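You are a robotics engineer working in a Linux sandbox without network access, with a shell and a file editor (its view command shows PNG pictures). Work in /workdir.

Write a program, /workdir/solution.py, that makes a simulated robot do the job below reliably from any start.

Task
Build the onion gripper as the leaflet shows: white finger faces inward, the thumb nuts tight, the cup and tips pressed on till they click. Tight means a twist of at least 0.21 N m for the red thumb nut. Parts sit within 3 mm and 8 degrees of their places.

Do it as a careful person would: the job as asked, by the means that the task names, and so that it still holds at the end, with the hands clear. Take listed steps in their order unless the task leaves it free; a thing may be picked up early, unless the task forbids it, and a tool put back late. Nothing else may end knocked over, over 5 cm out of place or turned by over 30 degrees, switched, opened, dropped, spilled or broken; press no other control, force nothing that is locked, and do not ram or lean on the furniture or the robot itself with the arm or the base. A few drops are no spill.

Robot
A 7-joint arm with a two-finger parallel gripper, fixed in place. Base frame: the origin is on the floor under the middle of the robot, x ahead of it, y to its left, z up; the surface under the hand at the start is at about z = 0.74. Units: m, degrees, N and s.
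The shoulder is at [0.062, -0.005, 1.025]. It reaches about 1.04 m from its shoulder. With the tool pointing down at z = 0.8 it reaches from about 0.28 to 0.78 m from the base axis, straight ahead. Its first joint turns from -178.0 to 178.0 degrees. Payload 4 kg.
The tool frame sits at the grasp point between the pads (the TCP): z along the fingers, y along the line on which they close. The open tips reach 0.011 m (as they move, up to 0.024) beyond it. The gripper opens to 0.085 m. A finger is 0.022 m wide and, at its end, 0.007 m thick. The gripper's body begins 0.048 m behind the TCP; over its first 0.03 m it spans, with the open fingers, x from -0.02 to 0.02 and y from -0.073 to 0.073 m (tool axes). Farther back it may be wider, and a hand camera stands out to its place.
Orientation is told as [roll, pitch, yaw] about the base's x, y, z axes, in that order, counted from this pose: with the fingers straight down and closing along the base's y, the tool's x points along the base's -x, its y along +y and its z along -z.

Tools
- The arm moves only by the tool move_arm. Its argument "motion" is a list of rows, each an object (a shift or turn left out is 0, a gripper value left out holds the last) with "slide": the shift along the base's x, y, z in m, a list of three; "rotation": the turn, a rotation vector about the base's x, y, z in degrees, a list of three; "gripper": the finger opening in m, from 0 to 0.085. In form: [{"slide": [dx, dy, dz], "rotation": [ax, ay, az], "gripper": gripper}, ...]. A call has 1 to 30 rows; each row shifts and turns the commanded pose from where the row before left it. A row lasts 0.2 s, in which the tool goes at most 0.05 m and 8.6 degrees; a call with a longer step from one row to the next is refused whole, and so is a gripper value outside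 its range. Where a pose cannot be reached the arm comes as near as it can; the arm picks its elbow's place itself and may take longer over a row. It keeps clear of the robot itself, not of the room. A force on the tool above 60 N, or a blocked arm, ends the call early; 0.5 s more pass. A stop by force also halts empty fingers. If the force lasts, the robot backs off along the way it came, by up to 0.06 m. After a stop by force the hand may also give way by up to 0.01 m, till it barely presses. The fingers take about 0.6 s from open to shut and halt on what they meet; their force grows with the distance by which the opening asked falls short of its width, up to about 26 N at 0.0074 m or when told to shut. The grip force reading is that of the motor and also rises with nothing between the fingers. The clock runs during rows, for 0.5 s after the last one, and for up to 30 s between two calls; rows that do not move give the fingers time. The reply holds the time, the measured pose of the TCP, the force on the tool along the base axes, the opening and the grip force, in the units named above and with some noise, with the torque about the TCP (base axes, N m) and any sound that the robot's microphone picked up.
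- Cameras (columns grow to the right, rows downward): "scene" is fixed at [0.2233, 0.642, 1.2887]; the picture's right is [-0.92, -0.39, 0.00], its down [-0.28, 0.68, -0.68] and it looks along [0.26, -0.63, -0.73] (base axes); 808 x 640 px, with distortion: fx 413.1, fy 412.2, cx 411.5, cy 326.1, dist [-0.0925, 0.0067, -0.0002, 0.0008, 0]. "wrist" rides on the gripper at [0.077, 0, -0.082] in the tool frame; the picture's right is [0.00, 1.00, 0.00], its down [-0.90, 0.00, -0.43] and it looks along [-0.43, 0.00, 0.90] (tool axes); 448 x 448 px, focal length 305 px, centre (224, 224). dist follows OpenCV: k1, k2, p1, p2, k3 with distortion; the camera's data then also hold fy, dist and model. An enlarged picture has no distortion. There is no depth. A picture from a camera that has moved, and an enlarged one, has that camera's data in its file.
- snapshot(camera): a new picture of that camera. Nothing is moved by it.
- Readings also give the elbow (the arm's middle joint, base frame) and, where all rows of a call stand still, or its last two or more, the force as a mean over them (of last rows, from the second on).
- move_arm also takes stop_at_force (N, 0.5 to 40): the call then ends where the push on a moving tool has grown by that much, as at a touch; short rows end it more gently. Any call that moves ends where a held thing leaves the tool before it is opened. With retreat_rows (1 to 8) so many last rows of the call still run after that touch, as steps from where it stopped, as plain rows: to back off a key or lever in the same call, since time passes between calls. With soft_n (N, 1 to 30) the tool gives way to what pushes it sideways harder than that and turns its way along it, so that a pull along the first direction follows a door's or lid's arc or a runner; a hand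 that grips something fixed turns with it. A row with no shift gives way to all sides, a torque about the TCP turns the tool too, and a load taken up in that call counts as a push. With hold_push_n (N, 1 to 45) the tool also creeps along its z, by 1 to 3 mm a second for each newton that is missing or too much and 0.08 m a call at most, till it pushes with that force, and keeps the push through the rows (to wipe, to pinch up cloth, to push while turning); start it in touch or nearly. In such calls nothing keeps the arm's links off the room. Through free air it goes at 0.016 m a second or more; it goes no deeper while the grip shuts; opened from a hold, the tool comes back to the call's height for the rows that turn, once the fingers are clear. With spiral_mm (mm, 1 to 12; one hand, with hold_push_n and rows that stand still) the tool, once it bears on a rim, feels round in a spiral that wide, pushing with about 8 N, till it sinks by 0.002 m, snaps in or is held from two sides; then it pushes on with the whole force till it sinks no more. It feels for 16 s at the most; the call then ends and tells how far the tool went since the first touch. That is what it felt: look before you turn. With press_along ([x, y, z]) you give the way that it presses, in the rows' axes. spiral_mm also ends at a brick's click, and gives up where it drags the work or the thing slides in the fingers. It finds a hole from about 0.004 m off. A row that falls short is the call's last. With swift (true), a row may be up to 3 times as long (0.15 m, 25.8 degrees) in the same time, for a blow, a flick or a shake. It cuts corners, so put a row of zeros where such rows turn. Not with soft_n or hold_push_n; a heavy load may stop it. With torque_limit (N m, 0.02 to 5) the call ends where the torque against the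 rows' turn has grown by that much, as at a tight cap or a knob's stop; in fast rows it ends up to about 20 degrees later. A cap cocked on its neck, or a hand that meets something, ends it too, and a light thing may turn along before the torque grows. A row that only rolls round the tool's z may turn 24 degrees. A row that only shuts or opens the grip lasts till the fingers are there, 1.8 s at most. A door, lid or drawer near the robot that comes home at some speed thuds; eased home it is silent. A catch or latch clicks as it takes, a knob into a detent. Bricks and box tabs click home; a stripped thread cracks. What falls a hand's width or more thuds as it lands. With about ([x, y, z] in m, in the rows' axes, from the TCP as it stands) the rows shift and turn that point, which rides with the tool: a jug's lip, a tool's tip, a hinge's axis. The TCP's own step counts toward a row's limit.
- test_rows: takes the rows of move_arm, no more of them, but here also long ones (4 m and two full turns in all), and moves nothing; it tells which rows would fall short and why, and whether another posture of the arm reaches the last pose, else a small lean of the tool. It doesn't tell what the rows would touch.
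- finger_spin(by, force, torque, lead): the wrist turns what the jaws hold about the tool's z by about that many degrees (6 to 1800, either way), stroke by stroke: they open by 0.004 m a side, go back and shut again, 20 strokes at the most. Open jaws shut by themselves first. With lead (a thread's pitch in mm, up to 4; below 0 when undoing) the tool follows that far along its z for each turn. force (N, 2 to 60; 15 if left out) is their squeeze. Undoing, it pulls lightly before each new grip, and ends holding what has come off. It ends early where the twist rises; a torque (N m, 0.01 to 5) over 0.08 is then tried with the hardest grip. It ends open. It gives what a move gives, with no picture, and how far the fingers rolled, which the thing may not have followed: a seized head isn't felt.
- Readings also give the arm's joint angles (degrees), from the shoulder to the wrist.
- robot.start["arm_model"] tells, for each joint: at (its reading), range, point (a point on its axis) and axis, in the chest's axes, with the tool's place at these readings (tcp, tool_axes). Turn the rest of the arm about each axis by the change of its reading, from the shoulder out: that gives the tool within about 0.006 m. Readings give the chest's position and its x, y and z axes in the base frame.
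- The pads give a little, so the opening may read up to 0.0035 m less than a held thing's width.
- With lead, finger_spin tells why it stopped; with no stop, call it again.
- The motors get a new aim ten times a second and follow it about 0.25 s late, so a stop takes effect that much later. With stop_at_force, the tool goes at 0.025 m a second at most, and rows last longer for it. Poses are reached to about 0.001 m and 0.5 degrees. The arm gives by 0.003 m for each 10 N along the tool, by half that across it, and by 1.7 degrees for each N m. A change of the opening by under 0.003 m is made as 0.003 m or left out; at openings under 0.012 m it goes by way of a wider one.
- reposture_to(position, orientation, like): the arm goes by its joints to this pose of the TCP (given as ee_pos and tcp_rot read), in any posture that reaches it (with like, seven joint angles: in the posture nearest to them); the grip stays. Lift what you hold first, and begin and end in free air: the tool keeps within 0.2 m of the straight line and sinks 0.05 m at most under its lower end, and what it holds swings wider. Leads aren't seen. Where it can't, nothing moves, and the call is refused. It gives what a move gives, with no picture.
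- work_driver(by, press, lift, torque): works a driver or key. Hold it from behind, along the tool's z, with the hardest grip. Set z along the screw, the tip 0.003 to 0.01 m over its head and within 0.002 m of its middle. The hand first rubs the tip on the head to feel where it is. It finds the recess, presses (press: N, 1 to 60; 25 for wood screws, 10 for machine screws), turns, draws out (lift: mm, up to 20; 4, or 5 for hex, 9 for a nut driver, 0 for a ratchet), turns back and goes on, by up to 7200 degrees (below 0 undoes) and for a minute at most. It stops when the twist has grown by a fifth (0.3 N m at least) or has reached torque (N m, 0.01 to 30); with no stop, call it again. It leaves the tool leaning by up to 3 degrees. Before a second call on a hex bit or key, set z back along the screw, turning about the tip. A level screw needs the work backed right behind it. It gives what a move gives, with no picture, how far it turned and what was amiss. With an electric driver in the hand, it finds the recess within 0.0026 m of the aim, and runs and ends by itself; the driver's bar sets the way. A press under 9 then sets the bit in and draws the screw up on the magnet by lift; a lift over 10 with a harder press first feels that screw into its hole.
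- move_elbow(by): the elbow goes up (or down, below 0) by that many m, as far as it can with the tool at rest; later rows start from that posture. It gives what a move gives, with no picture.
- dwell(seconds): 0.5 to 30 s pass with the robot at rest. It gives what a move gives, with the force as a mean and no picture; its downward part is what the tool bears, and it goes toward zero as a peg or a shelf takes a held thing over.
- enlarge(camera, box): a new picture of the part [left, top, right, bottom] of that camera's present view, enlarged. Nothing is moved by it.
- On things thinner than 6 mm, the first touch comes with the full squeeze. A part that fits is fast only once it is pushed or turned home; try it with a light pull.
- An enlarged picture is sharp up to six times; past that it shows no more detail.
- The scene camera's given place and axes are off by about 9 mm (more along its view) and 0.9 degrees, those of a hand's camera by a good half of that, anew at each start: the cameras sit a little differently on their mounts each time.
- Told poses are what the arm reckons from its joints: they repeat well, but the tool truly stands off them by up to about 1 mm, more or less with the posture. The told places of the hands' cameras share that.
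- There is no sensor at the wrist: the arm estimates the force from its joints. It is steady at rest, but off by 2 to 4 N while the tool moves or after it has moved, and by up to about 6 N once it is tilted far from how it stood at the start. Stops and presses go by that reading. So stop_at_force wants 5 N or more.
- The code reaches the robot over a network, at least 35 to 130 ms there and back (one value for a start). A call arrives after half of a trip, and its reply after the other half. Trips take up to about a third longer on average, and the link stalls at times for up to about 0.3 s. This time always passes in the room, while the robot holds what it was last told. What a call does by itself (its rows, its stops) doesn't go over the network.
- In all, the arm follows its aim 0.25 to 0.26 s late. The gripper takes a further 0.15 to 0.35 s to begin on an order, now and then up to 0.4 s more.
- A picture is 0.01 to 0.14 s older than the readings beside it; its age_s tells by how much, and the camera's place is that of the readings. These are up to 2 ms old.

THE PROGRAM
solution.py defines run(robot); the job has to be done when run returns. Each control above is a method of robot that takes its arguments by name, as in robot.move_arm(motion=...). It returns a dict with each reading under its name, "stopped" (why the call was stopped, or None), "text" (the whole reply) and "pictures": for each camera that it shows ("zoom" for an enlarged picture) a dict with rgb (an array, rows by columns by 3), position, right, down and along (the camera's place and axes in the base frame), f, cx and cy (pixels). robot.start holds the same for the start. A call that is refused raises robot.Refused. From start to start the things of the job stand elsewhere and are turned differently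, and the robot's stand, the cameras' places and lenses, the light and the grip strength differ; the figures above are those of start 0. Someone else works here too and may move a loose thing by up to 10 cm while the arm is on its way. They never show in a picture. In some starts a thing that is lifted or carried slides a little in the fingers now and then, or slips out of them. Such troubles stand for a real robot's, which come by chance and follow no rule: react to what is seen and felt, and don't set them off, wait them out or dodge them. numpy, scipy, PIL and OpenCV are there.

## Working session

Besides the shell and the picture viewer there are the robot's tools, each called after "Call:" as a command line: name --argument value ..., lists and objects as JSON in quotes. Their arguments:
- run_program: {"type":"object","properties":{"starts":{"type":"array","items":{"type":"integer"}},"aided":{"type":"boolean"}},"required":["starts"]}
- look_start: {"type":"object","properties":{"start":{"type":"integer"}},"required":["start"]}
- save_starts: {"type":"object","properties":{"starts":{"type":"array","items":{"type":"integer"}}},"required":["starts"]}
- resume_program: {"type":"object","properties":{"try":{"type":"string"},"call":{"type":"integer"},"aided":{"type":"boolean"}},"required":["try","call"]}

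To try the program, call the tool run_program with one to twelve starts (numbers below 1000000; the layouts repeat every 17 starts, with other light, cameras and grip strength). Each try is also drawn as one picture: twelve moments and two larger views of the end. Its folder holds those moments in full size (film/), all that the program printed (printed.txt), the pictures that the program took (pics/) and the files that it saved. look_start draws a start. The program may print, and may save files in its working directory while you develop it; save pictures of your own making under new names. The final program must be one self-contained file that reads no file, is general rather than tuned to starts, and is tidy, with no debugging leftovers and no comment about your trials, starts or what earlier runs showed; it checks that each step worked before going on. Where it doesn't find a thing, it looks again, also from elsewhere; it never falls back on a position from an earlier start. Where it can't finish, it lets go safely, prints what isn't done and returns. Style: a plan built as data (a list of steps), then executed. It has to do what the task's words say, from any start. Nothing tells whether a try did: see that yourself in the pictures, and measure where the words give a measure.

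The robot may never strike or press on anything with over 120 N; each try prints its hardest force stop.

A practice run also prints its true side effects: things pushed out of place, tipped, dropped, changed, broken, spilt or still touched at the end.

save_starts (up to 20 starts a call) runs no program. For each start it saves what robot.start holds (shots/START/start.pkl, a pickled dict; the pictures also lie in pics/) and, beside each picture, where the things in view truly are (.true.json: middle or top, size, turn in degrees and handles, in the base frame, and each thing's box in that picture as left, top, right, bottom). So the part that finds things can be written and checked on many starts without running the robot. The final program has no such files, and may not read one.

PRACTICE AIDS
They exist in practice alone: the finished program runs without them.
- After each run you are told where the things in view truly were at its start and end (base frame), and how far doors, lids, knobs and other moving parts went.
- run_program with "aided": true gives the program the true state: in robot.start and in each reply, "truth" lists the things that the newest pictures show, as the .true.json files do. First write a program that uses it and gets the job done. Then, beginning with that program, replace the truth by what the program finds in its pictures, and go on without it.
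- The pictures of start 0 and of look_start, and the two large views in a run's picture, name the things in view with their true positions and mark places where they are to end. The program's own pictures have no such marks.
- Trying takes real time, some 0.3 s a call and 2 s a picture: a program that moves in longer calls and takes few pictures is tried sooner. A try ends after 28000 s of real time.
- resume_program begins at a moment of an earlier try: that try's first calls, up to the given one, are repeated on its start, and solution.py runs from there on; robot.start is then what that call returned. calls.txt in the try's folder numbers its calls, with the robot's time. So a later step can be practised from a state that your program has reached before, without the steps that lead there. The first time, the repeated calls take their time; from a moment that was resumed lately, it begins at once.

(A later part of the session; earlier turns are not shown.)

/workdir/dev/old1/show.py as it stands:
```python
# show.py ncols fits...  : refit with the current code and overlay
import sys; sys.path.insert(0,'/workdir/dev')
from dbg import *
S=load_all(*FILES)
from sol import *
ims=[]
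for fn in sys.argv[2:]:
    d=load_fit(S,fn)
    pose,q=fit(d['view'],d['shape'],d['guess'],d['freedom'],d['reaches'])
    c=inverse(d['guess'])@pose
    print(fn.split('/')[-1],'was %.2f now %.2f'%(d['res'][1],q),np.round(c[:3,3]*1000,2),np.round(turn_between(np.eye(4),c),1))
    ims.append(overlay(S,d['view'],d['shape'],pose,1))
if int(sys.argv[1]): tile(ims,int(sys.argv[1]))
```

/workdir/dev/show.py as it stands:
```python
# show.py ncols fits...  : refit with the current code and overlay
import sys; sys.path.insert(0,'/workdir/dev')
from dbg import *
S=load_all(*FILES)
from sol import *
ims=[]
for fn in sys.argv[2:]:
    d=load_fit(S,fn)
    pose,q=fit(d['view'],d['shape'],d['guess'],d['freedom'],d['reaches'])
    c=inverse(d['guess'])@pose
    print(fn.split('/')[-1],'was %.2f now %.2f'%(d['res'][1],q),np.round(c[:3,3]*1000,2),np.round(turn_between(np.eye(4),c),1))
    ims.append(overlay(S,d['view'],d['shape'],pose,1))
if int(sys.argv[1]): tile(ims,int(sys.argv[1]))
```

Call:
run_program --starts '[0,1,2,4,5,15]'

```text
start 0: the program ran to its end; ended at 819 s after 635 calls; force stops 0; side effects: none; picture: runs/021_start0/film.png
truly, at the start (base frame, m): gripper palm middle [0.466, 0.235, 0.774], turned -60.0 degrees; bellows finger middle [0.314, 0.528, 0.791], turned 67.0 degrees; bellows finger middle [0.218, 0.472, 0.791], turned -65.0 degrees; bellows finger middle [0.34, 0.473, 0.791], turned -40.0 degrees; bellows finger middle [0.387, 0.433, 0.791], turned -40.0 degrees; spacer sleeve middle [0.551, 0.111, 0.751], turned -45.0 degrees; spacer sleeve middle [0.595, 0.067, 0.751], turned -45.0 degrees; spacer sleeve middle [0.622, 0.039, 0.751], turned -150.0 degrees; spacer sleeve middle [0.683, -0.021, 0.751], turned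 -45.0 degrees; suction stem middle [0.301, 0.589, 0.771], turned -46.0 degrees; clamp plate middle [0.705, 0.133, 0.761], turned -45.0 degrees; red thumb nut middle [0.511, 0.069, 0.752], turned -45.0 degrees; finger tip middle [0.276, 0.455, 0.756], turned 131.0 degrees; red thumb nut middle [0.554, 0.026, 0.752], turned -45.0 degrees; finger tip middle [0.194, 0.52, 0.756], turned -85.0 degrees; red thumb nut middle [0.598, -0.018, 0.752], turned -45.0 degrees
truly, at the end (base frame, m): gripper palm middle [0.467, 0.236, 0.774], turned -61.0 degrees; bellows finger middle [0.442, 0.28, 0.811], turned 29.0 degrees; bellows finger middle [0.51, 0.261, 0.811], turned -61.0 degrees; bellows finger middle [0.423, 0.212, 0.811], turned 119.0 degrees; bellows finger middle [0.491, 0.193, 0.811], turned -151.0 degrees; suction stem middle [0.467, 0.236, 0.795], turned -91.0 degrees; clamp plate middle [0.467, 0.236, 0.793], turned -60.0 degrees; red thumb nut middle [0.546, 0.214, 0.809], turned 21.0 degrees; finger tip middle [0.423, 0.212, 0.862], turned 100.0 degrees; red thumb nut middle [0.444, 0.157, 0.809], turned 102.0 degrees; finger tip middle [0.51, 0.261, 0.862], turned -37.0 degrees; red thumb nut middle [0.489, 0.315, 0.809], turned 104.0 degrees; finger tip middle [0.442, 0.28, 0.862], turned -71.0 degrees; red thumb nut middle [0.388, 0.258, 0.809], turned 118.0 degrees; finger tip middle [0.491, 0.193, 0.862], turned -71.0 degrees; suction cup middle [0.467, 0.236, 0.833], turned -41.0 degrees
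plate 290 the hand met something beside the plate
tip 1 506 the tip did not go in
real 622 cpu 63

start 1: the program ran to its end; ended at 679 s after 598 calls; force stops 0; side effects: none; picture: runs/021_start1/film.png
truly, at the start (base frame, m): gripper palm middle [0.458, 0.256, 0.774], turned -164.0 degrees; bellows finger middle [0.291, 0.625, 0.791], turned 50.0 degrees; bellows finger middle [0.318, 0.543, 0.791], turned 146.0 degrees; bellows finger middle [0.386, 0.505, 0.791], turned -45.0 degrees; bellows finger middle [0.43, 0.461, 0.791], turned -45.0 degrees; spacer sleeve middle [0.587, 0.146, 0.751], turned -45.0 degrees; spacer sleeve middle [0.631, 0.102, 0.751], turned -45.0 degrees; spacer sleeve middle [0.65, 0.066, 0.751], turned -71.0 degrees; spacer sleeve middle [0.718, 0.014, 0.751], turned -45.0 degrees; suction stem middle [0.237, 0.524, 0.775], turned -102.0 degrees; clamp plate middle [0.74, 0.168, 0.761], turned -45.0 degrees; red thumb nut middle [0.546, 0.105, 0.752], turned -45.0 degrees; finger tip middle [0.326, 0.484, 0.756], turned -156.0 degrees; red thumb nut middle [0.59, 0.061, 0.752], turned -45.0 degrees; finger tip middle [0.217, 0.462, 0.756], turned -78.0 degrees; red thumb nut middle [0.634, 0.017, 0.752], turned -45.0 degrees
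truly, at the end (base frame, m): gripper palm middle [0.458, 0.256, 0.774], turned -164.0 degrees; bellows finger middle [0.444, 0.304, 0.811], turned 16.0 degrees; bellows finger middle [0.411, 0.242, 0.811], turned 106.0 degrees; bellows finger middle [0.473, 0.208, 0.811], turned -164.0 degrees; bellows finger middle [0.506, 0.27, 0.811], turned -74.0 degrees; suction stem middle [0.458, 0.256, 0.795], turned -146.0 degrees; clamp plate middle [0.458, 0.256, 0.793], turned 16.0 degrees; red thumb nut middle [0.386, 0.296, 0.809], turned 83.0 degrees; finger tip middle [0.444, 0.304, 0.862], turned 163.0 degrees; red thumb nut middle [0.53, 0.217, 0.809], turned 104.0 degrees; finger tip middle [0.411, 0.242, 0.862], turned -47.0 degrees; red thumb nut middle [0.497, 0.328, 0.809], turned 104.0 degrees; finger tip middle [0.506, 0.27, 0.862], turned 1.0 degrees; red thumb nut middle [0.419, 0.184, 0.809], turned 106.0 degrees; finger tip middle [0.473, 0.208, 0.862], turned -89.0 degrees; suction cup middle [0.458, 0.256, 0.833], turned -60.0 degrees
real 461 cpu 54

start 2: the program ran to its end; ended at 737 s after 506 calls; force stops 0; side effects: none; picture: runs/021_start2/film.png
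truly, at the start (base frame, m): gripper palm middle [0.571, 0.299, 0.774], turned 29.0 degrees; bellows finger middle [0.256, 0.5, 0.791], turned -88.0 degrees; bellows finger middle [0.435, 0.586, 0.791], turned -71.0 degrees; bellows finger middle [0.449, 0.523, 0.791], turned -43.0 degrees; bellows finger middle [0.494, 0.48, 0.791], turned -43.0 degrees; spacer sleeve middle [0.658, 0.146, 0.751], turned -45.0 degrees; spacer sleeve middle [0.701, 0.102, 0.751], turned -45.0 degrees; spacer sleeve middle [0.732, 0.042, 0.751], turned -68.0 degrees; spacer sleeve middle [0.809, -0.008, 0.751], turned 71.0 degrees; suction stem middle [0.292, 0.537, 0.775], turned 142.0 degrees; clamp plate middle [0.811, 0.168, 0.761], turned -45.0 degrees; red thumb nut middle [0.617, 0.105, 0.752], turned -45.0 degrees; finger tip middle [0.37, 0.488, 0.756], turned 48.0 degrees; red thumb nut middle [0.66, 0.061, 0.752], turned -45.0 degrees; finger tip middle [0.355, 0.583, 0.756], turned 0.0 degrees; red thumb nut middle [0.704, 0.017, 0.752], turned -45.0 degrees
truly, at the end (base frame, m): gripper palm middle [0.571, 0.3, 0.774], turned 29.0 degrees; bellows finger middle [0.614, 0.324, 0.811], turned -60.0 degrees; bellows finger middle [0.595, 0.257, 0.811], turned -151.0 degrees; bellows finger middle [0.547, 0.343, 0.811], turned 29.0 degrees; bellows finger middle [0.527, 0.275, 0.811], turned 119.0 degrees; suction stem middle [0.252, 0.559, 0.76], turned 51.0 degrees; clamp plate middle [0.571, 0.299, 0.793], turned 29.0 degrees; red thumb nut middle [0.492, 0.322, 0.809], turned 104.0 degrees; finger tip middle [0.37, 0.488, 0.756], turned 48.0 degrees; red thumb nut middle [0.65, 0.277, 0.809], turned 47.0 degrees; finger tip middle [0.355, 0.583, 0.756], turned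 0.0 degrees; red thumb nut middle [0.593, 0.379, 0.809], turned 104.0 degrees; finger tip middle [0.353, 0.421, 0.756], turned -43.0 degrees; red thumb nut middle [0.549, 0.221, 0.809], turned 104.0 degrees; finger tip middle [0.398, 0.378, 0.756], turned -43.0 degrees; suction cup middle [0.414, 0.461, 0.759], turned -41.0 degrees
stem 39 the stem slipped out of the hand
cup 451 the place for the cup is not seen well
cup 477 the place for the cup is not seen well
cup 501 the place for the cup is not seen well
real 486 cpu 40

start 4: the program ran to its end; ended at 672 s after 567 calls; force stops 0; side effects: none; picture: runs/021_start4/film.png
truly, at the start (base frame, m): gripper palm middle [0.411, 0.217, 0.774], turned -76.0 degrees; bellows finger middle [0.263, 0.557, 0.791], turned -45.0 degrees; bellows finger middle [0.336, 0.523, 0.791], turned 27.0 degrees; bellows finger middle [0.351, 0.47, 0.791], turned -45.0 degrees; bellows finger middle [0.394, 0.426, 0.791], turned -45.0 degrees; spacer sleeve middle [0.551, 0.111, 0.751], turned -45.0 degrees; spacer sleeve middle [0.595, 0.067, 0.751], turned -45.0 degrees; spacer sleeve middle [0.609, 0.024, 0.751], turned 73.0 degrees; spacer sleeve middle [0.683, -0.041, 0.751], turned 118.0 degrees; suction stem middle [0.244, 0.504, 0.775], turned -121.0 degrees; clamp plate middle [0.705, 0.133, 0.761], turned -45.0 degrees; red thumb nut middle [0.511, 0.069, 0.752], turned -45.0 degrees; finger tip middle [0.237, 0.445, 0.756], turned 94.0 degrees; red thumb nut middle [0.554, 0.026, 0.752], turned -45.0 degrees; finger tip middle [0.173, 0.479, 0.756], turned -175.0 degrees; red thumb nut middle [0.598, -0.018, 0.752], turned -45.0 degrees
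truly, at the end (base frame, m): gripper palm middle [0.411, 0.217, 0.774], turned -76.0 degrees; bellows finger middle [0.459, 0.23, 0.811], turned -76.0 degrees; bellows finger middle [0.362, 0.206, 0.811], turned 103.0 degrees; bellows finger middle [0.423, 0.169, 0.811], turned -166.0 degrees; bellows finger middle [0.399, 0.266, 0.811], turned 14.0 degrees; suction stem middle [0.411, 0.218, 0.795], turned -167.0 degrees; clamp plate middle [0.41, 0.218, 0.793], turned -76.0 degrees; red thumb nut middle [0.481, 0.175, 0.809], turned 90.0 degrees; finger tip middle [0.362, 0.206, 0.862], turned 123.0 degrees; red thumb nut middle [0.368, 0.147, 0.809], turned 93.0 degrees; finger tip middle [0.459, 0.23, 0.862], turned -146.0 degrees; red thumb nut middle [0.453, 0.288, 0.81], turned -76.0 degrees; finger tip middle [0.399, 0.266, 0.862], turned -91.0 degrees; red thumb nut middle [0.341, 0.26, 0.809], turned 167.0 degrees; finger tip middle [0.423, 0.169, 0.862], turned -106.0 degrees; suction cup middle [0.411, 0.218, 0.833], turned -46.0 degrees
real 456 cpu 48

start 5: the program ran to its end; ended at 679 s after 579 calls; force stops 0; side effects: none; picture: runs/021_start5/film.png
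truly, at the start (base frame, m): gripper palm middle [0.596, 0.298, 0.774], turned -40.0 degrees; bellows finger middle [0.327, 0.565, 0.791], turned -30.0 degrees; bellows finger middle [0.416, 0.567, 0.791], turned -39.0 degrees; bellows finger middle [0.465, 0.528, 0.791], turned -39.0 degrees; bellows finger middle [0.513, 0.49, 0.791], turned -39.0 degrees; spacer sleeve middle [0.658, 0.146, 0.751], turned -45.0 degrees; spacer sleeve middle [0.701, 0.102, 0.751], turned -45.0 degrees; spacer sleeve middle [0.745, 0.058, 0.751], turned -45.0 degrees; spacer sleeve middle [0.789, 0.014, 0.751], turned -45.0 degrees; suction stem middle [0.386, 0.531, 0.775], turned -19.0 degrees; clamp plate middle [0.811, 0.168, 0.761], turned -45.0 degrees; red thumb nut middle [0.617, 0.105, 0.752], turned -45.0 degrees; finger tip middle [0.379, 0.47, 0.756], turned 77.0 degrees; red thumb nut middle [0.66, 0.061, 0.752], turned -45.0 degrees; finger tip middle [0.316, 0.497, 0.756], turned 20.0 degrees; red thumb nut middle [0.704, 0.017, 0.752], turned -45.0 degrees
truly, at the end (base frame, m): gripper palm middle [0.596, 0.298, 0.774], turned -40.0 degrees; bellows finger middle [0.558, 0.33, 0.811], turned 50.0 degrees; bellows finger middle [0.564, 0.26, 0.811], turned 140.0 degrees; bellows finger middle [0.635, 0.266, 0.811], turned -129.0 degrees; bellows finger middle [0.628, 0.337, 0.811], turned -40.0 degrees; suction stem middle [0.596, 0.298, 0.795], turned -13.0 degrees; clamp plate middle [0.597, 0.298, 0.793], turned 50.0 degrees; red thumb nut middle [0.588, 0.38, 0.809], turned 133.0 degrees; finger tip middle [0.558, 0.33, 0.862], turned 67.0 degrees; red thumb nut middle [0.603, 0.216, 0.809], turned 44.0 degrees; finger tip middle [0.628, 0.337, 0.862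], turned -80.0 degrees; red thumb nut middle [0.678, 0.306, 0.809], turned 63.0 degrees; finger tip middle [0.564, 0.26, 0.862], turned -139.0 degrees; red thumb nut middle [0.514, 0.291, 0.809], turned 55.0 degrees; finger tip middle [0.635, 0.266, 0.862], turned -33.0 degrees; suction cup middle [0.596, 0.298, 0.833], turned -115.0 degrees
cup 419 the cup is no longer where it was seen
real 453 cpu 50

start 15: the program ran to its end; ended at 20 s after 15 calls; force stops 0; side effects: none; picture: runs/021_start15/film.png
truly, at the start (base frame, m): gripper palm middle [0.605, 0.17, 0.774], turned -147.0 degrees; bellows finger middle [0.386, 0.403, 0.791], turned 148.0 degrees; bellows finger middle [0.484, 0.5, 0.791], turned -40.0 degrees; bellows finger middle [0.531, 0.461, 0.791], turned -40.0 degrees; bellows finger middle [0.579, 0.421, 0.791], turned -40.0 degrees; spacer sleeve middle [0.728, 0.075, 0.751], turned -45.0 degrees; spacer sleeve middle [0.772, 0.031, 0.751], turned -45.0 degrees; spacer sleeve middle [0.796, -0.005, 0.751], turned -92.0 degrees; spacer sleeve middle [0.837, -0.049, 0.751], turned -116.0 degrees; suction stem middle [0.443, 0.432, 0.775], turned -125.0 degrees; clamp plate middle [0.882, 0.097, 0.761], turned -45.0 degrees; red thumb nut middle [0.687, 0.034, 0.752], turned -45.0 degrees; finger tip middle [0.435, 0.54, 0.756], turned -129.0 degrees; red thumb nut middle [0.731, -0.01, 0.752], turned -45.0 degrees; finger tip middle [0.398, 0.507, 0.756], turned 0.0 degrees; red thumb nut middle [0.775, -0.053, 0.752], turned -45.0 degrees
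truly, at the end (base frame, m): gripper palm middle [0.605, 0.17, 0.774], turned -147.0 degrees; bellows finger middle [0.386, 0.403, 0.791], turned 148.0 degrees; bellows finger middle [0.484, 0.5, 0.791], turned -40.0 degrees; bellows finger middle [0.531, 0.461, 0.791], turned -40.0 degrees; bellows finger middle [0.579, 0.421, 0.791], turned -40.0 degrees; spacer sleeve middle [0.728, 0.075, 0.751], turned -45.0 degrees; spacer sleeve middle [0.772, 0.031, 0.751], turned -45.0 degrees; spacer sleeve middle [0.796, -0.005, 0.751], turned -92.0 degrees; spacer sleeve middle [0.837, -0.049, 0.751], turned -116.0 degrees; suction stem middle [0.443, 0.432, 0.775], turned -125.0 degrees; clamp plate middle [0.882, 0.097, 0.761], turned -45.0 degrees; red thumb nut middle [0.687, 0.034, 0.752], turned -45.0 degrees; finger tip middle [0.435, 0.54, 0.756], turned -129.0 degrees; red thumb nut middle [0.731, -0.01, 0.752], turned -45.0 degrees; finger tip middle [0.398, 0.507, 0.756], turned 0.0 degrees; red thumb nut middle [0.775, -0.053, 0.752], turned -45.0 degrees
Traceback (most recent call last):
  File "solution.py", line 14, in run
    b.bench.find_palm(); b.bench.calibrate()
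                         ~~~~~~~~~~~~~~~~~^^
  File "sol", line 818, in calibrate
sol.Setback: the palm was not seen well enough to check the camera

real 10 cpu 1
```

```bash
cd /workdir; grep -B8 -A3 SETBACK runs/021_start0/notes.txt | cut -c1-200; echo; grep -B6 -A3 SETBACK runs/021_start5/notes.txt | cut -c1-200;  grep -m1 -B7 -A1 SETBACK runs/021_start2/notes.txt | cut -c1-200; grep -h SOUND runs/021*/notes.txt | cut -d' ' -f3- | sort | uniq -c; grep -h "clicked" runs/021*/notes.txt | cut -c1-150
```

```text
[273 340s] settled [-0.14 -0.26 14.53] [ 0.12 -0.04 -0.19]
[274 343s] down [-0.1  -0.41  0.38] [-1.9 -1.   4. ] False
[277 346s] confirm finger [-0.15 -0.18 -0.04] 0.1 0.8
[277 346s] STATE state09.pkl call 277
[277 346s] ===== plate
[281 351s] watch A plate [705.6 132.5 758.5] -44.9 single [-0. -0. -0.] 1.0
[284 354s] watch B plate [705.7 132.5 758.5] -44.9 single [ 0.1 -0.1 -0. ] 1.0
[290 360s] descent stopped stopped in row 4: the force on the tool changed by as much as was asked; the commanded pose now lies on the row's line, as far along as the tool got 7.668017732510579
[290 360s] SETBACK plate the hand met something beside the plate tool [0.737 0.102 0.779]
[290 360s] STATE setback290.pkl call 290
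[294 362s] watch A plate [705.7 132.8 758.6] 45.1 single [-0. -0. -0.] 1.0
[297 366s] watch B plate [705.6 132.7 758.4] 45.1 single [-0.1 -0.1 -0.1] 1.0
--
[495 635s] held tip [ 0.6   0.07 -0.    0.   -0.   -0.  ] 0.81 0.0227
[498 640s] palm [-0.44 -0.4   0.4 ] 0.0 0.92
[501 642s] held tip [ 0.06  0.05 -0.65 -0.   -0.04 -0.  ] 0.58 0.0224
[502 642s] pin [-0.04 -0.23  0.  ] 0.95
[503 644s] settled [-0.03  0.1  11.  ] [ 0.02 -0.11 -0.06]
[504 645s] down [2.200e-01 1.000e-02 1.082e+01] [-1.9  0.6 -0.6] True
[505 662s] felt [ 1.16  0.18 10.72] [-3.6  0.8  5.7] None
[506 679s] felt [ 1.33  0.54 10.62] [-0.2 -2.2  7. ] None
[506 679s] SETBACK tip 1 the tip did not go in tool [0.511 0.262 0.892]
[506 679s] STATE setback506.pkl call 506
[514 691s] watch A tip [196.4 518.2 744.1] 0.0 single [-0.1 -0.4 -1.2] 1.0
[517 695s] watch B tip [196.3 518.  744. ] 0.0 single [-0.1 -0.2 -0.3] 1.0

[409 500s] turned 270 [-0.1  0.1  3. ] 0.026 0.026 [-0.9 -1.2  3.4] -0.05 
[412 503s] confirm nut [-0.64 -0.23  5.47] 0.0 0.84
[412 503s] STATE state14.pkl call 412
[412 503s] ===== cup
[416 509s] watch A cup [434.5 460.4 744.1] 0.0 single [-0.  -0.  -0.1] 0.98
[419 513s] watch B cup agreement 0.0
[419 513s] SETBACK cup the cup is no longer where it was seen tool [0.434 0.461 0.806]
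[419 513s] STATE setback419.pkl call 419
[423 517s] looked for cup [0.392 0.492] [('tip', [0.315, 0.498]), ('tip', [0.426, 0.381]), ('tip', [0.377, 0.419]), ('tip', [0.379, 0.471]), ('cup', [0.404, 0.513])]
[426 520s] watch A cup [403.8 513.4 744.1] 0.0 single [0.  0.  0.1] 0.99
[18 28s] ===== stem
[22 33s] looked for stem [0.29  0.526] [('tip', [0.355, 0.585]), ('tip', [0.37, 0.489]), ('tip', [0.354, 0.422]), ('tip', [0.398, 0.379]), ('cup', [0.414, 0.459]), ('finger', [0.255, 0.502]), ('finger
[25 37s] watch A stem [292.6 538.3 744.5] 0.0 single [0.2 0.4 1.3] 0.94
[28 40s] watch B stem [292.7 538.6 745.1] 0.0 single [-0.   0.1  0. ] 0.94
[30 43s] watch C stem [292.8 538.7 745.6] 0.0 single [-0.  -0.1 -0. ] 0.96
[36 48s] gripped stem 0.0156 41.3 lean 0.3
[37 48s] held stem [ 0.29 -0.23 -0.    0.   -0.    0.  ] 0.94 0.0156
[39 52s] SETBACK stem the stem slipped out of the hand tool [0.321 0.526 0.923]
[39 52s] STATE setback39.pkl call 39
     20 SOUND heard snap
[476 615s] clicked [7.3, 10.5] -0.7
[534 713s] clicked [9.9, 13.3, 15.5] 0.3
[568 748s] clicked [4.4, 8.3, 11.9, 16.1] 0.4
[601 784s] clicked [5.0, 9.4, 13.7, 16.9] 0.6
[631 815s] clicked [4.1, 8.0, 11.9, 15.2] 0.5
[463 544s] clicked [7.7, 12.8] -0.2
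[497 580s] clicked [5.7, 9.0, 12.1, 15.8] 1.0
[531 612s] clicked [4.7, 9.6, 12.8, 16.4] 1.0
[563 646s] clicked [4.3, 10.9, 14.3, 19.1] 1.1
[594 675s] clicked [4.9, 10.7, 14.5, 17.0] 0.9
[443 545s] clicked [10.9] -0.6
[472 576s] clicked [7.6, 11.8, 13.6] 0.2
[501 606s] clicked [7.0, 11.2, 15.3, 20.7] -0.6
[533 638s] clicked [5.3, 12.8, 15.0] 0.2
[563 668s] clicked [5.9, 11.0, 13.8] -0.6
[449 544s] clicked [6.8, 11.1, 12.5] -0.7
[482 576s] clicked [6.0, 8.5, 11.1, 15.2, 17.1, 21.0] 0.9
[513 610s] clicked [5.0, 7.4, 10.1, 11.2, 13.2] 0.4
[546 645s] clicked [7.4, 9.9, 12.2, 16.4, 15.4] 0.5
[575 676s] clicked [8.8, 11.4, 15.1] 0.8
```

```bash
cd /workdir; python3 dev/show.py 4 runs/021_start15/fits/*.pkl
```

```text
0003_001_find_palm_PALM.pkl was 0.99 now 0.99 [-1.74  0.25  2.36] [-0.2 -0.  -0. ]
0005_002_calibrate_PALM.pkl was 0.98 now 0.98 [1.57 1.37 2.14] [ 0.1 -0.   0.2]
0007_003_calibrate_PALM.pkl was 0.99 now 0.99 [ 1.82 -0.62  2.4 ] [-0.1  0.   0. ]
0009_004_calibrate_PALM.pkl was 0.51 now 0.52 [ 0.8  10.68  1.98] [ 0.5 -0.4  0.2]
0011_005_calibrate_PALM.pkl was 0.99 now 0.99 [ 1.3  10.37  2.49] [0.3 0.2 0.1]
0013_006_calibrate_PALM.pkl was 0.31 now 0.31 [1.71 1.08 2.02] [-0.1 -0.3  0.1]
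0015_007_calibrate_PALM.pkl was 0.48 now 0.48 [8.28 0.39 2.14] [ 0.  -0.3  0.1]
```

View /workdir/pics/a.png

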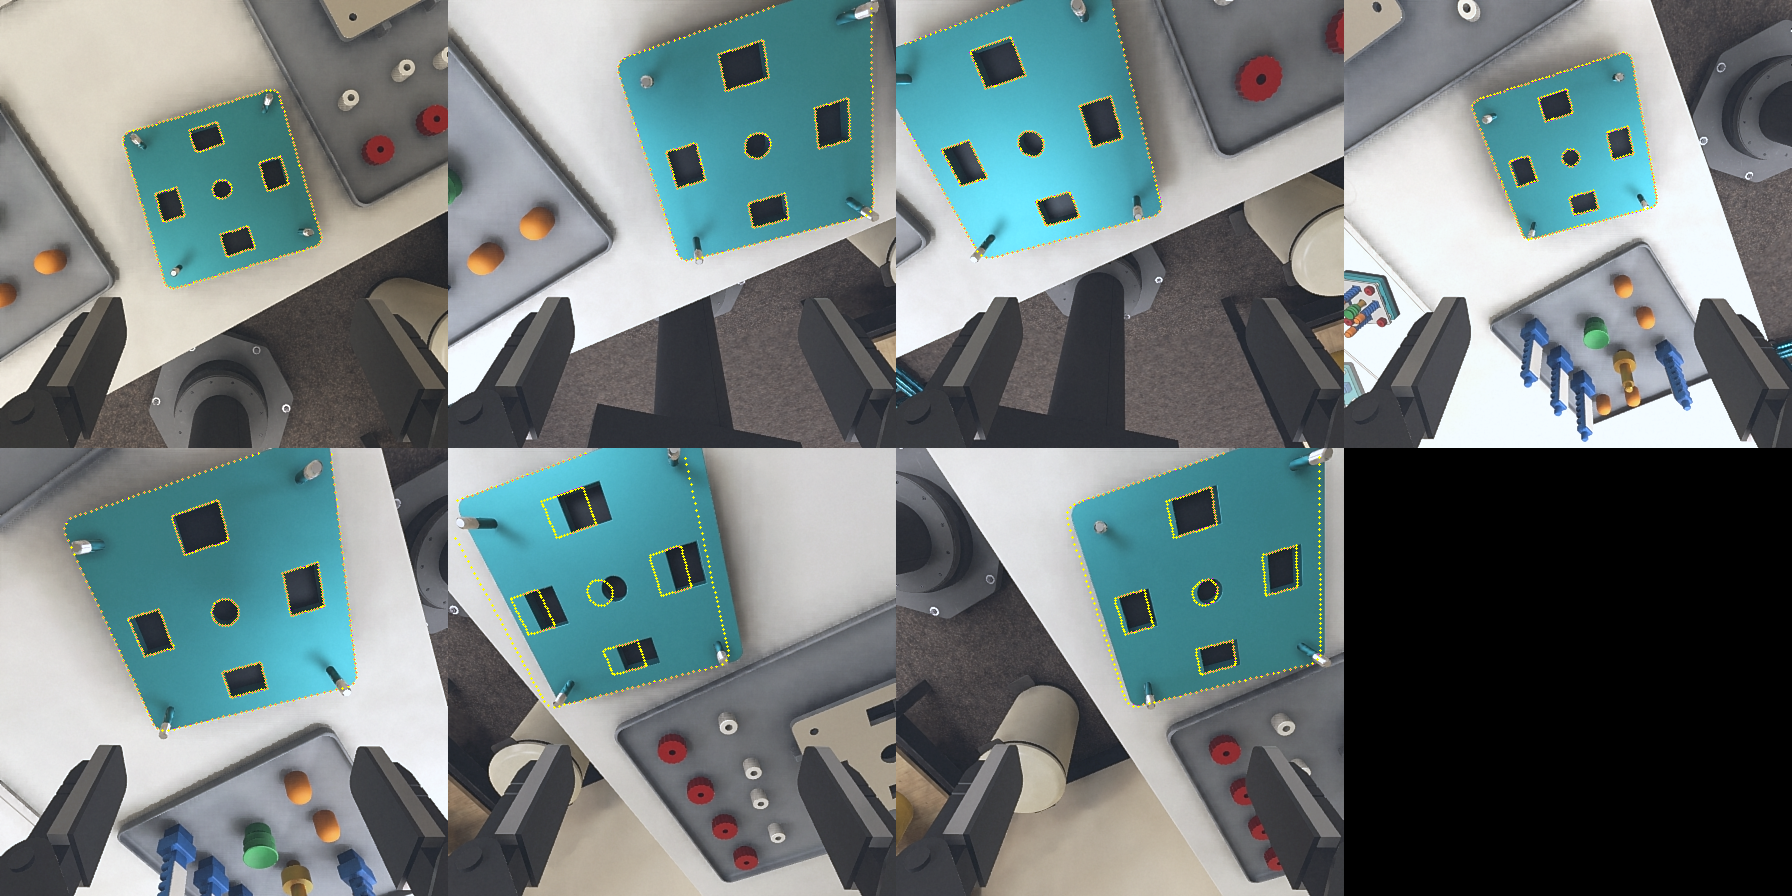

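```bash
cd /workdir; for s in 0 1 2 4 5; do grep -m1 gripped runs/021_start$s/notes.txt; done; ls runs/021_start0/fits | grep -E "^0(49|50|28|29)"; python3 dev/show.py 4 runs/021_start0/fits/049[5-9]*held* runs/021_start0/fits/050[12]* runs/021_start0/fits/053*held*; sed -n '284,292p' runs/021_start0/calls.txt;  grep -h "held tip" runs/021_start*/notes.txt | cut -c1-100
```

```text
[35 48s] gripped stem 0.016 25.6 lean 0.1
[32 45s] gripped stem 0.016 37.8 lean 0.2
[36 48s] gripped stem 0.0156 41.3 lean 0.3
[32 44s] gripped stem 0.0155 38.9 lean 0.2
[33 46s] gripped stem 0.0156 39.1 lean 0.3
0281_080_watch_PLATE.pkl
0284_081_watch_PLATE.pkl
0294_082_watch_PLATE.pkl
0297_083_watch_PLATE.pkl
0495_133_check_held_TIP.pkl
0498_134_fit_top_layer_PLATE.pkl
0501_135_check_held_TIP.pkl
0502_136_sight_pin_FINGER_TOP.pkl
0495_133_check_held_TIP.pkl was 0.81 now 0.81 [0.6  0.07 0.  ] [ 0. -0. -0.]
0501_135_check_held_TIP.pkl was 0.58 now 0.62 [ 0.07  0.03 -0.66] [ 0. -0.  0.]
0502_136_sight_pin_FINGER_TOP.pkl was 0.95 now 0.95 [ 0.18 -0.15  0.  ] [ 0.   0.  -0.6]
284 354.0 s enlarge
285 354.8 s move_arm
286 355.6 s move_arm
287 356.3 s move_arm
288 357.1 s move_arm
289 357.9 s move_arm
290 359.5 s move_arm
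291 361.5 s move_arm
292 362.3 s move_arm
[495 635s] held tip [ 0.6   0.07 -0.    0.   -0.   -0.  ] 0.81 0.0227
[501 642s] held tip [ 0.06  0.05 -0.65 -0.   -0.04 -0.  ] 0.58 0.0224
[522 700s] held tip [ 0.38  0.03  0.   -0.    0.   -0.  ] 0.87 0.0227
[528 708s] held tip [-0.01  0.    0.03  0.    0.01  0.  ] 0.9 0.0227
[554 734s] held tip [ 0.98 -0.06  0.   -0.   -0.   -0.  ] 0.88 0.0227
[560 740s] held tip [-0.09 -0.01  0.12 -0.    0.05 -0.  ] 0.97 0.0227
[584 767s] held tip [ 0.75 -0.04  0.   -0.   -0.   -0.  ] 0.87 0.0227
[590 774s] held tip [-0.03 -0.    0.11 -0.    0.03  0.  ] 0.96 0.0227
[618 802s] held tip [ 0.54  0.04  0.    0.   -0.   -0.  ] 0.89 0.0227
[624 808s] held tip [ 0.14  0.05 -0.17 -0.   -0.04 -0.  ] 0.92 0.0227
[483 565s] held tip [-0.27 -0.04  0.   -0.    0.   -0.  ] 0.83 0.0228
[489 573s] held tip [ 0.12  0.02 -0.14 -0.   -0.06 -0.  ] 0.86 0.0228
[514 597s] held tip [-0.72 -0.03  0.    0.   -0.   -0.  ] 0.78 0.0228
[520 603s] held tip [ 0.21 -0.04 -0.25 -0.   -0.07  0.  ] 0.94 0.0228
[550 633s] held tip [-0.17 -0.02  0.    0.    0.    0.  ] 0.79 0.0224
[556 639s] held tip [ 0.16 -0.03 -0.2   0.   -0.06  0.  ] 0.91 0.0224
[579 662s] held tip [-0.03 -0.04  0.    0.    0.    0.  ] 0.76 0.0228
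[585 668s] held tip [ 0.08 -0.04 -0.03 -0.   -0.03 -0.  ] 0.9 0.0228
[459 562s] held tip [ 0.27  0.11 -0.    0.    0.   -0.  ] 0.77 0.0229
[465 570s] held tip [-0.13  0.05  0.17 -0.    0.1  -0.  ] 0.84 0.0229
[488 593s] held tip [ 0.09  0.07  0.    0.   -0.    0.  ] 0.79 0.0229
[494 599s] held tip [-0.36  0.09  0.55 -0.    0.3  -0.  ] 0.88 0.0229
[521 626s] held tip [-0.01  0.05 -0.   -0.    0.    0.  ] 0.74 0.0229
[527 632s] held tip [-0.25  0.02  0.41  0.    0.18  0.  ] 0.81 0.0229
[549 654s] held tip [0.52 0.15 0.   0.   0.   0.  ] 0.78 0.0229
[555 660s] held tip [-0.28  0.05  0.56  0.    0.25  0.  ] 0.86 0.0229
[466 561s] held tip [-0.22 -0.    0.   -0.    0.   -0.  ] 0.84 0.0228
[472 567s] held tip [ 0.01  0.01  0.02 -0.    0.   -0.  ] 0.89 0.0228
[498 594s] held tip [ 0.14 -0.08  0.   -0.    0.    0.  ] 0.88 0.0228
[504 601s] held tip [-0.07 -0.02  0.13 -0.    0.04 -0.  ] 0.95 0.0228
[530 629s] held tip [ 0.33 -0.05  0.   -0.   -0.    0.  ] 0.85 0.0228
[536 636s] held tip [-0.12 -0.03  0.19  0.    0.04 -0.  ] 0.92 0.0228
[563 662s] held tip [ 0.12  0.04  0.    0.   -0.    0.  ] 0.88 0.0228
[569 670s] held tip [ 0.03  0.04 -0.04  0.    0.01  0.  ] 0.96 0.0228Traceback (most recent call last):
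  File "/workdir/dev/show.py", line 8, in <module>
    d=load_fit(S,fn)
  File "/workdir/dev/dbg.py", line 65, in load_fit
    d=pickle.load(open(fn,'rb')); v=S.View.__new__(S.View); v.__dict__.update(d['view']); v.rgb=cv2.imdecode(v.rgb,1).astype(np.float32)/255
                  ~~~~^^^^^^^^^
FileNotFoundError: [Errno 2] No such file or directory: 'runs/021_start0/fits/053*held*'
```

View /workdir/pics/a.png

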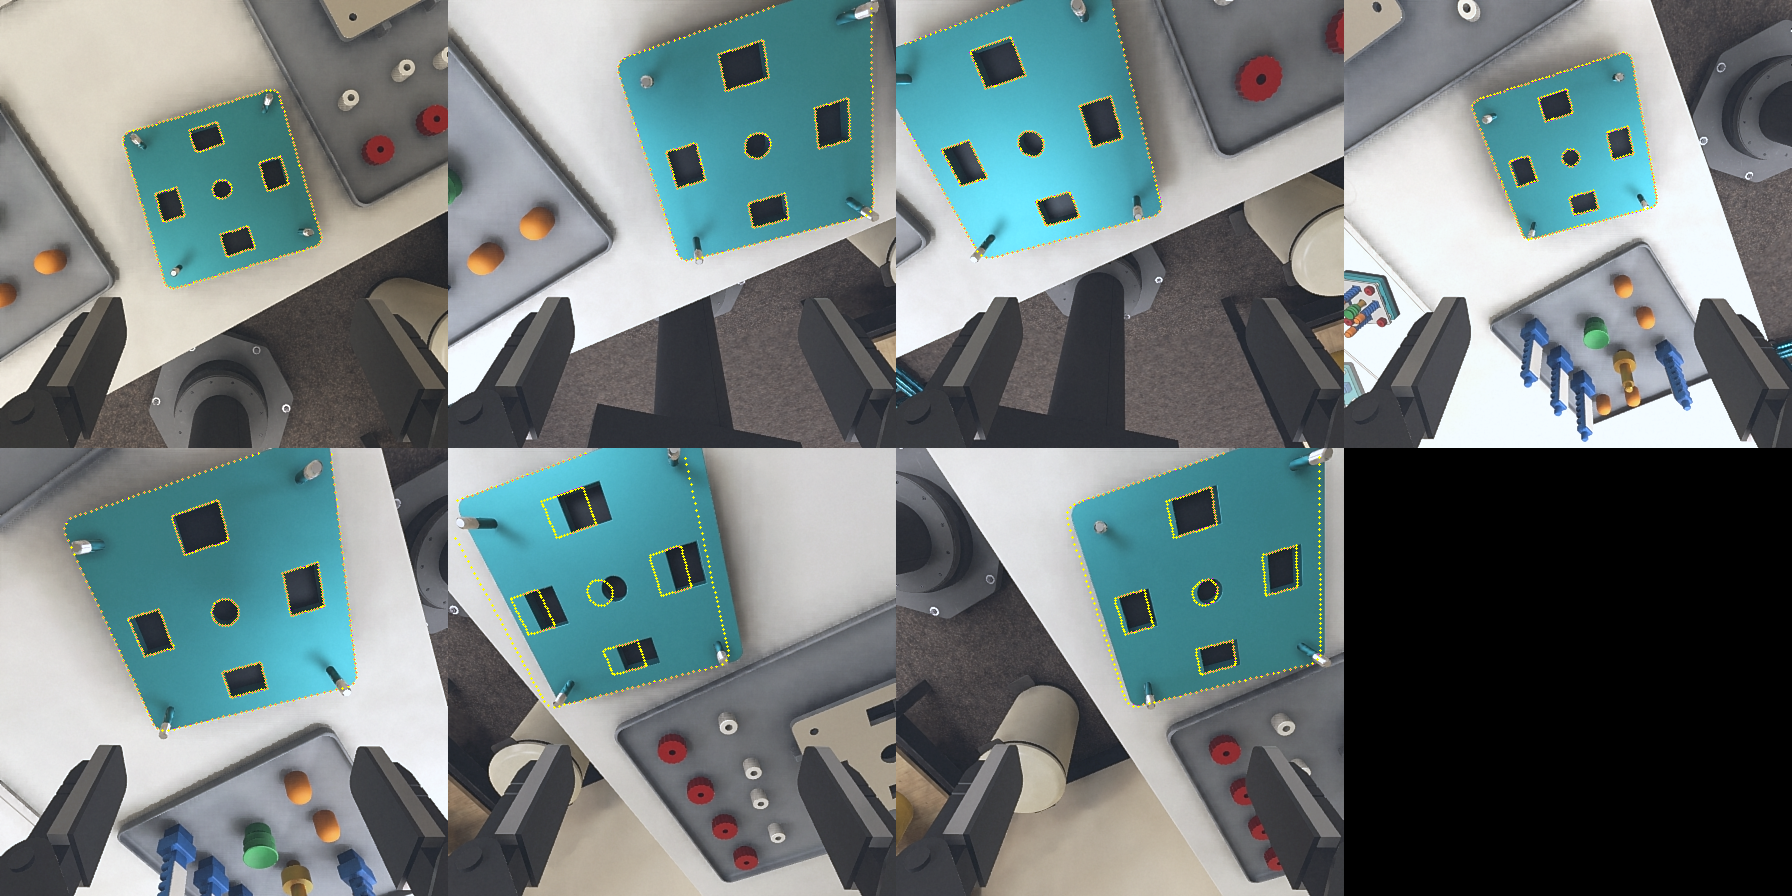

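```bash
cd /workdir; python3 dev/show.py 3 runs/021_start0/fits/0495*held* runs/021_start0/fits/0501* runs/021_start0/fits/0528*held*; for s in 0 1 4 5; do grep -h " held " runs/021_start$s/notes.txt | awk '{print}' | python3 -c "
import sys,re
for l in sys.stdin:
    m=re.search(r'held (\w+) \[(.*?)\] (\S+)',l); v=[float(x) for x in m.group(2).split()]
    if abs(v[2])>1.0 or float(m.group(3))<0.7: print($s,l.strip()[:110])
"; done
```

```text
0495_133_check_held_TIP.pkl was 0.81 now 0.81 [0.6  0.07 0.  ] [ 0. -0. -0.]
0501_135_check_held_TIP.pkl was 0.58 now 0.62 [ 0.07  0.03 -0.66] [ 0. -0.  0.]
0528_142_check_held_TIP.pkl was 0.90 now 0.90 [-0.01  0.01  0.04] [-0.  0.  0.]
0 [162 212s] held sleeve [-0.13  0.03  1.01  0.   -0.3  -0.  ] 0.9 0.0157
1 [302 328s] held plate [-0.04 -0.33 -3.87  0.03  0.97 -0.33] 0.99 0.0631
1 [358 401s] held nut [ 0.1  -0.01 -0.   -0.   -0.   -0.  ] 0.63 0.0281
4 [39 51s] held stem [-0.52 -0.02  1.14  0.   -0.2   0.  ] 0.94 0.0155
5 [249 285s] held finger [ 0.09 -0.06 -1.01 -0.    0.71  0.06] 0.91 0.016Traceback (most recent call last):
  File "<string>", line 4, in <module>
    m=re.search(r'held (\w+) \[(.*?)\] (\S+)',l); v=[float(x) for x in m.group(2).split()]
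                                                                       ^^^^^^^
AttributeError: 'NoneType' object has no attribute 'group'
Traceback (most recent call last):
  File "<string>", line 4, in <module>
    m=re.search(r'held (\w+) \[(.*?)\] (\S+)',l); v=[float(x) for x in m.group(2).split()]
                                                                       ^^^^^^^
AttributeError: 'NoneType' object has no attribute 'group'
```

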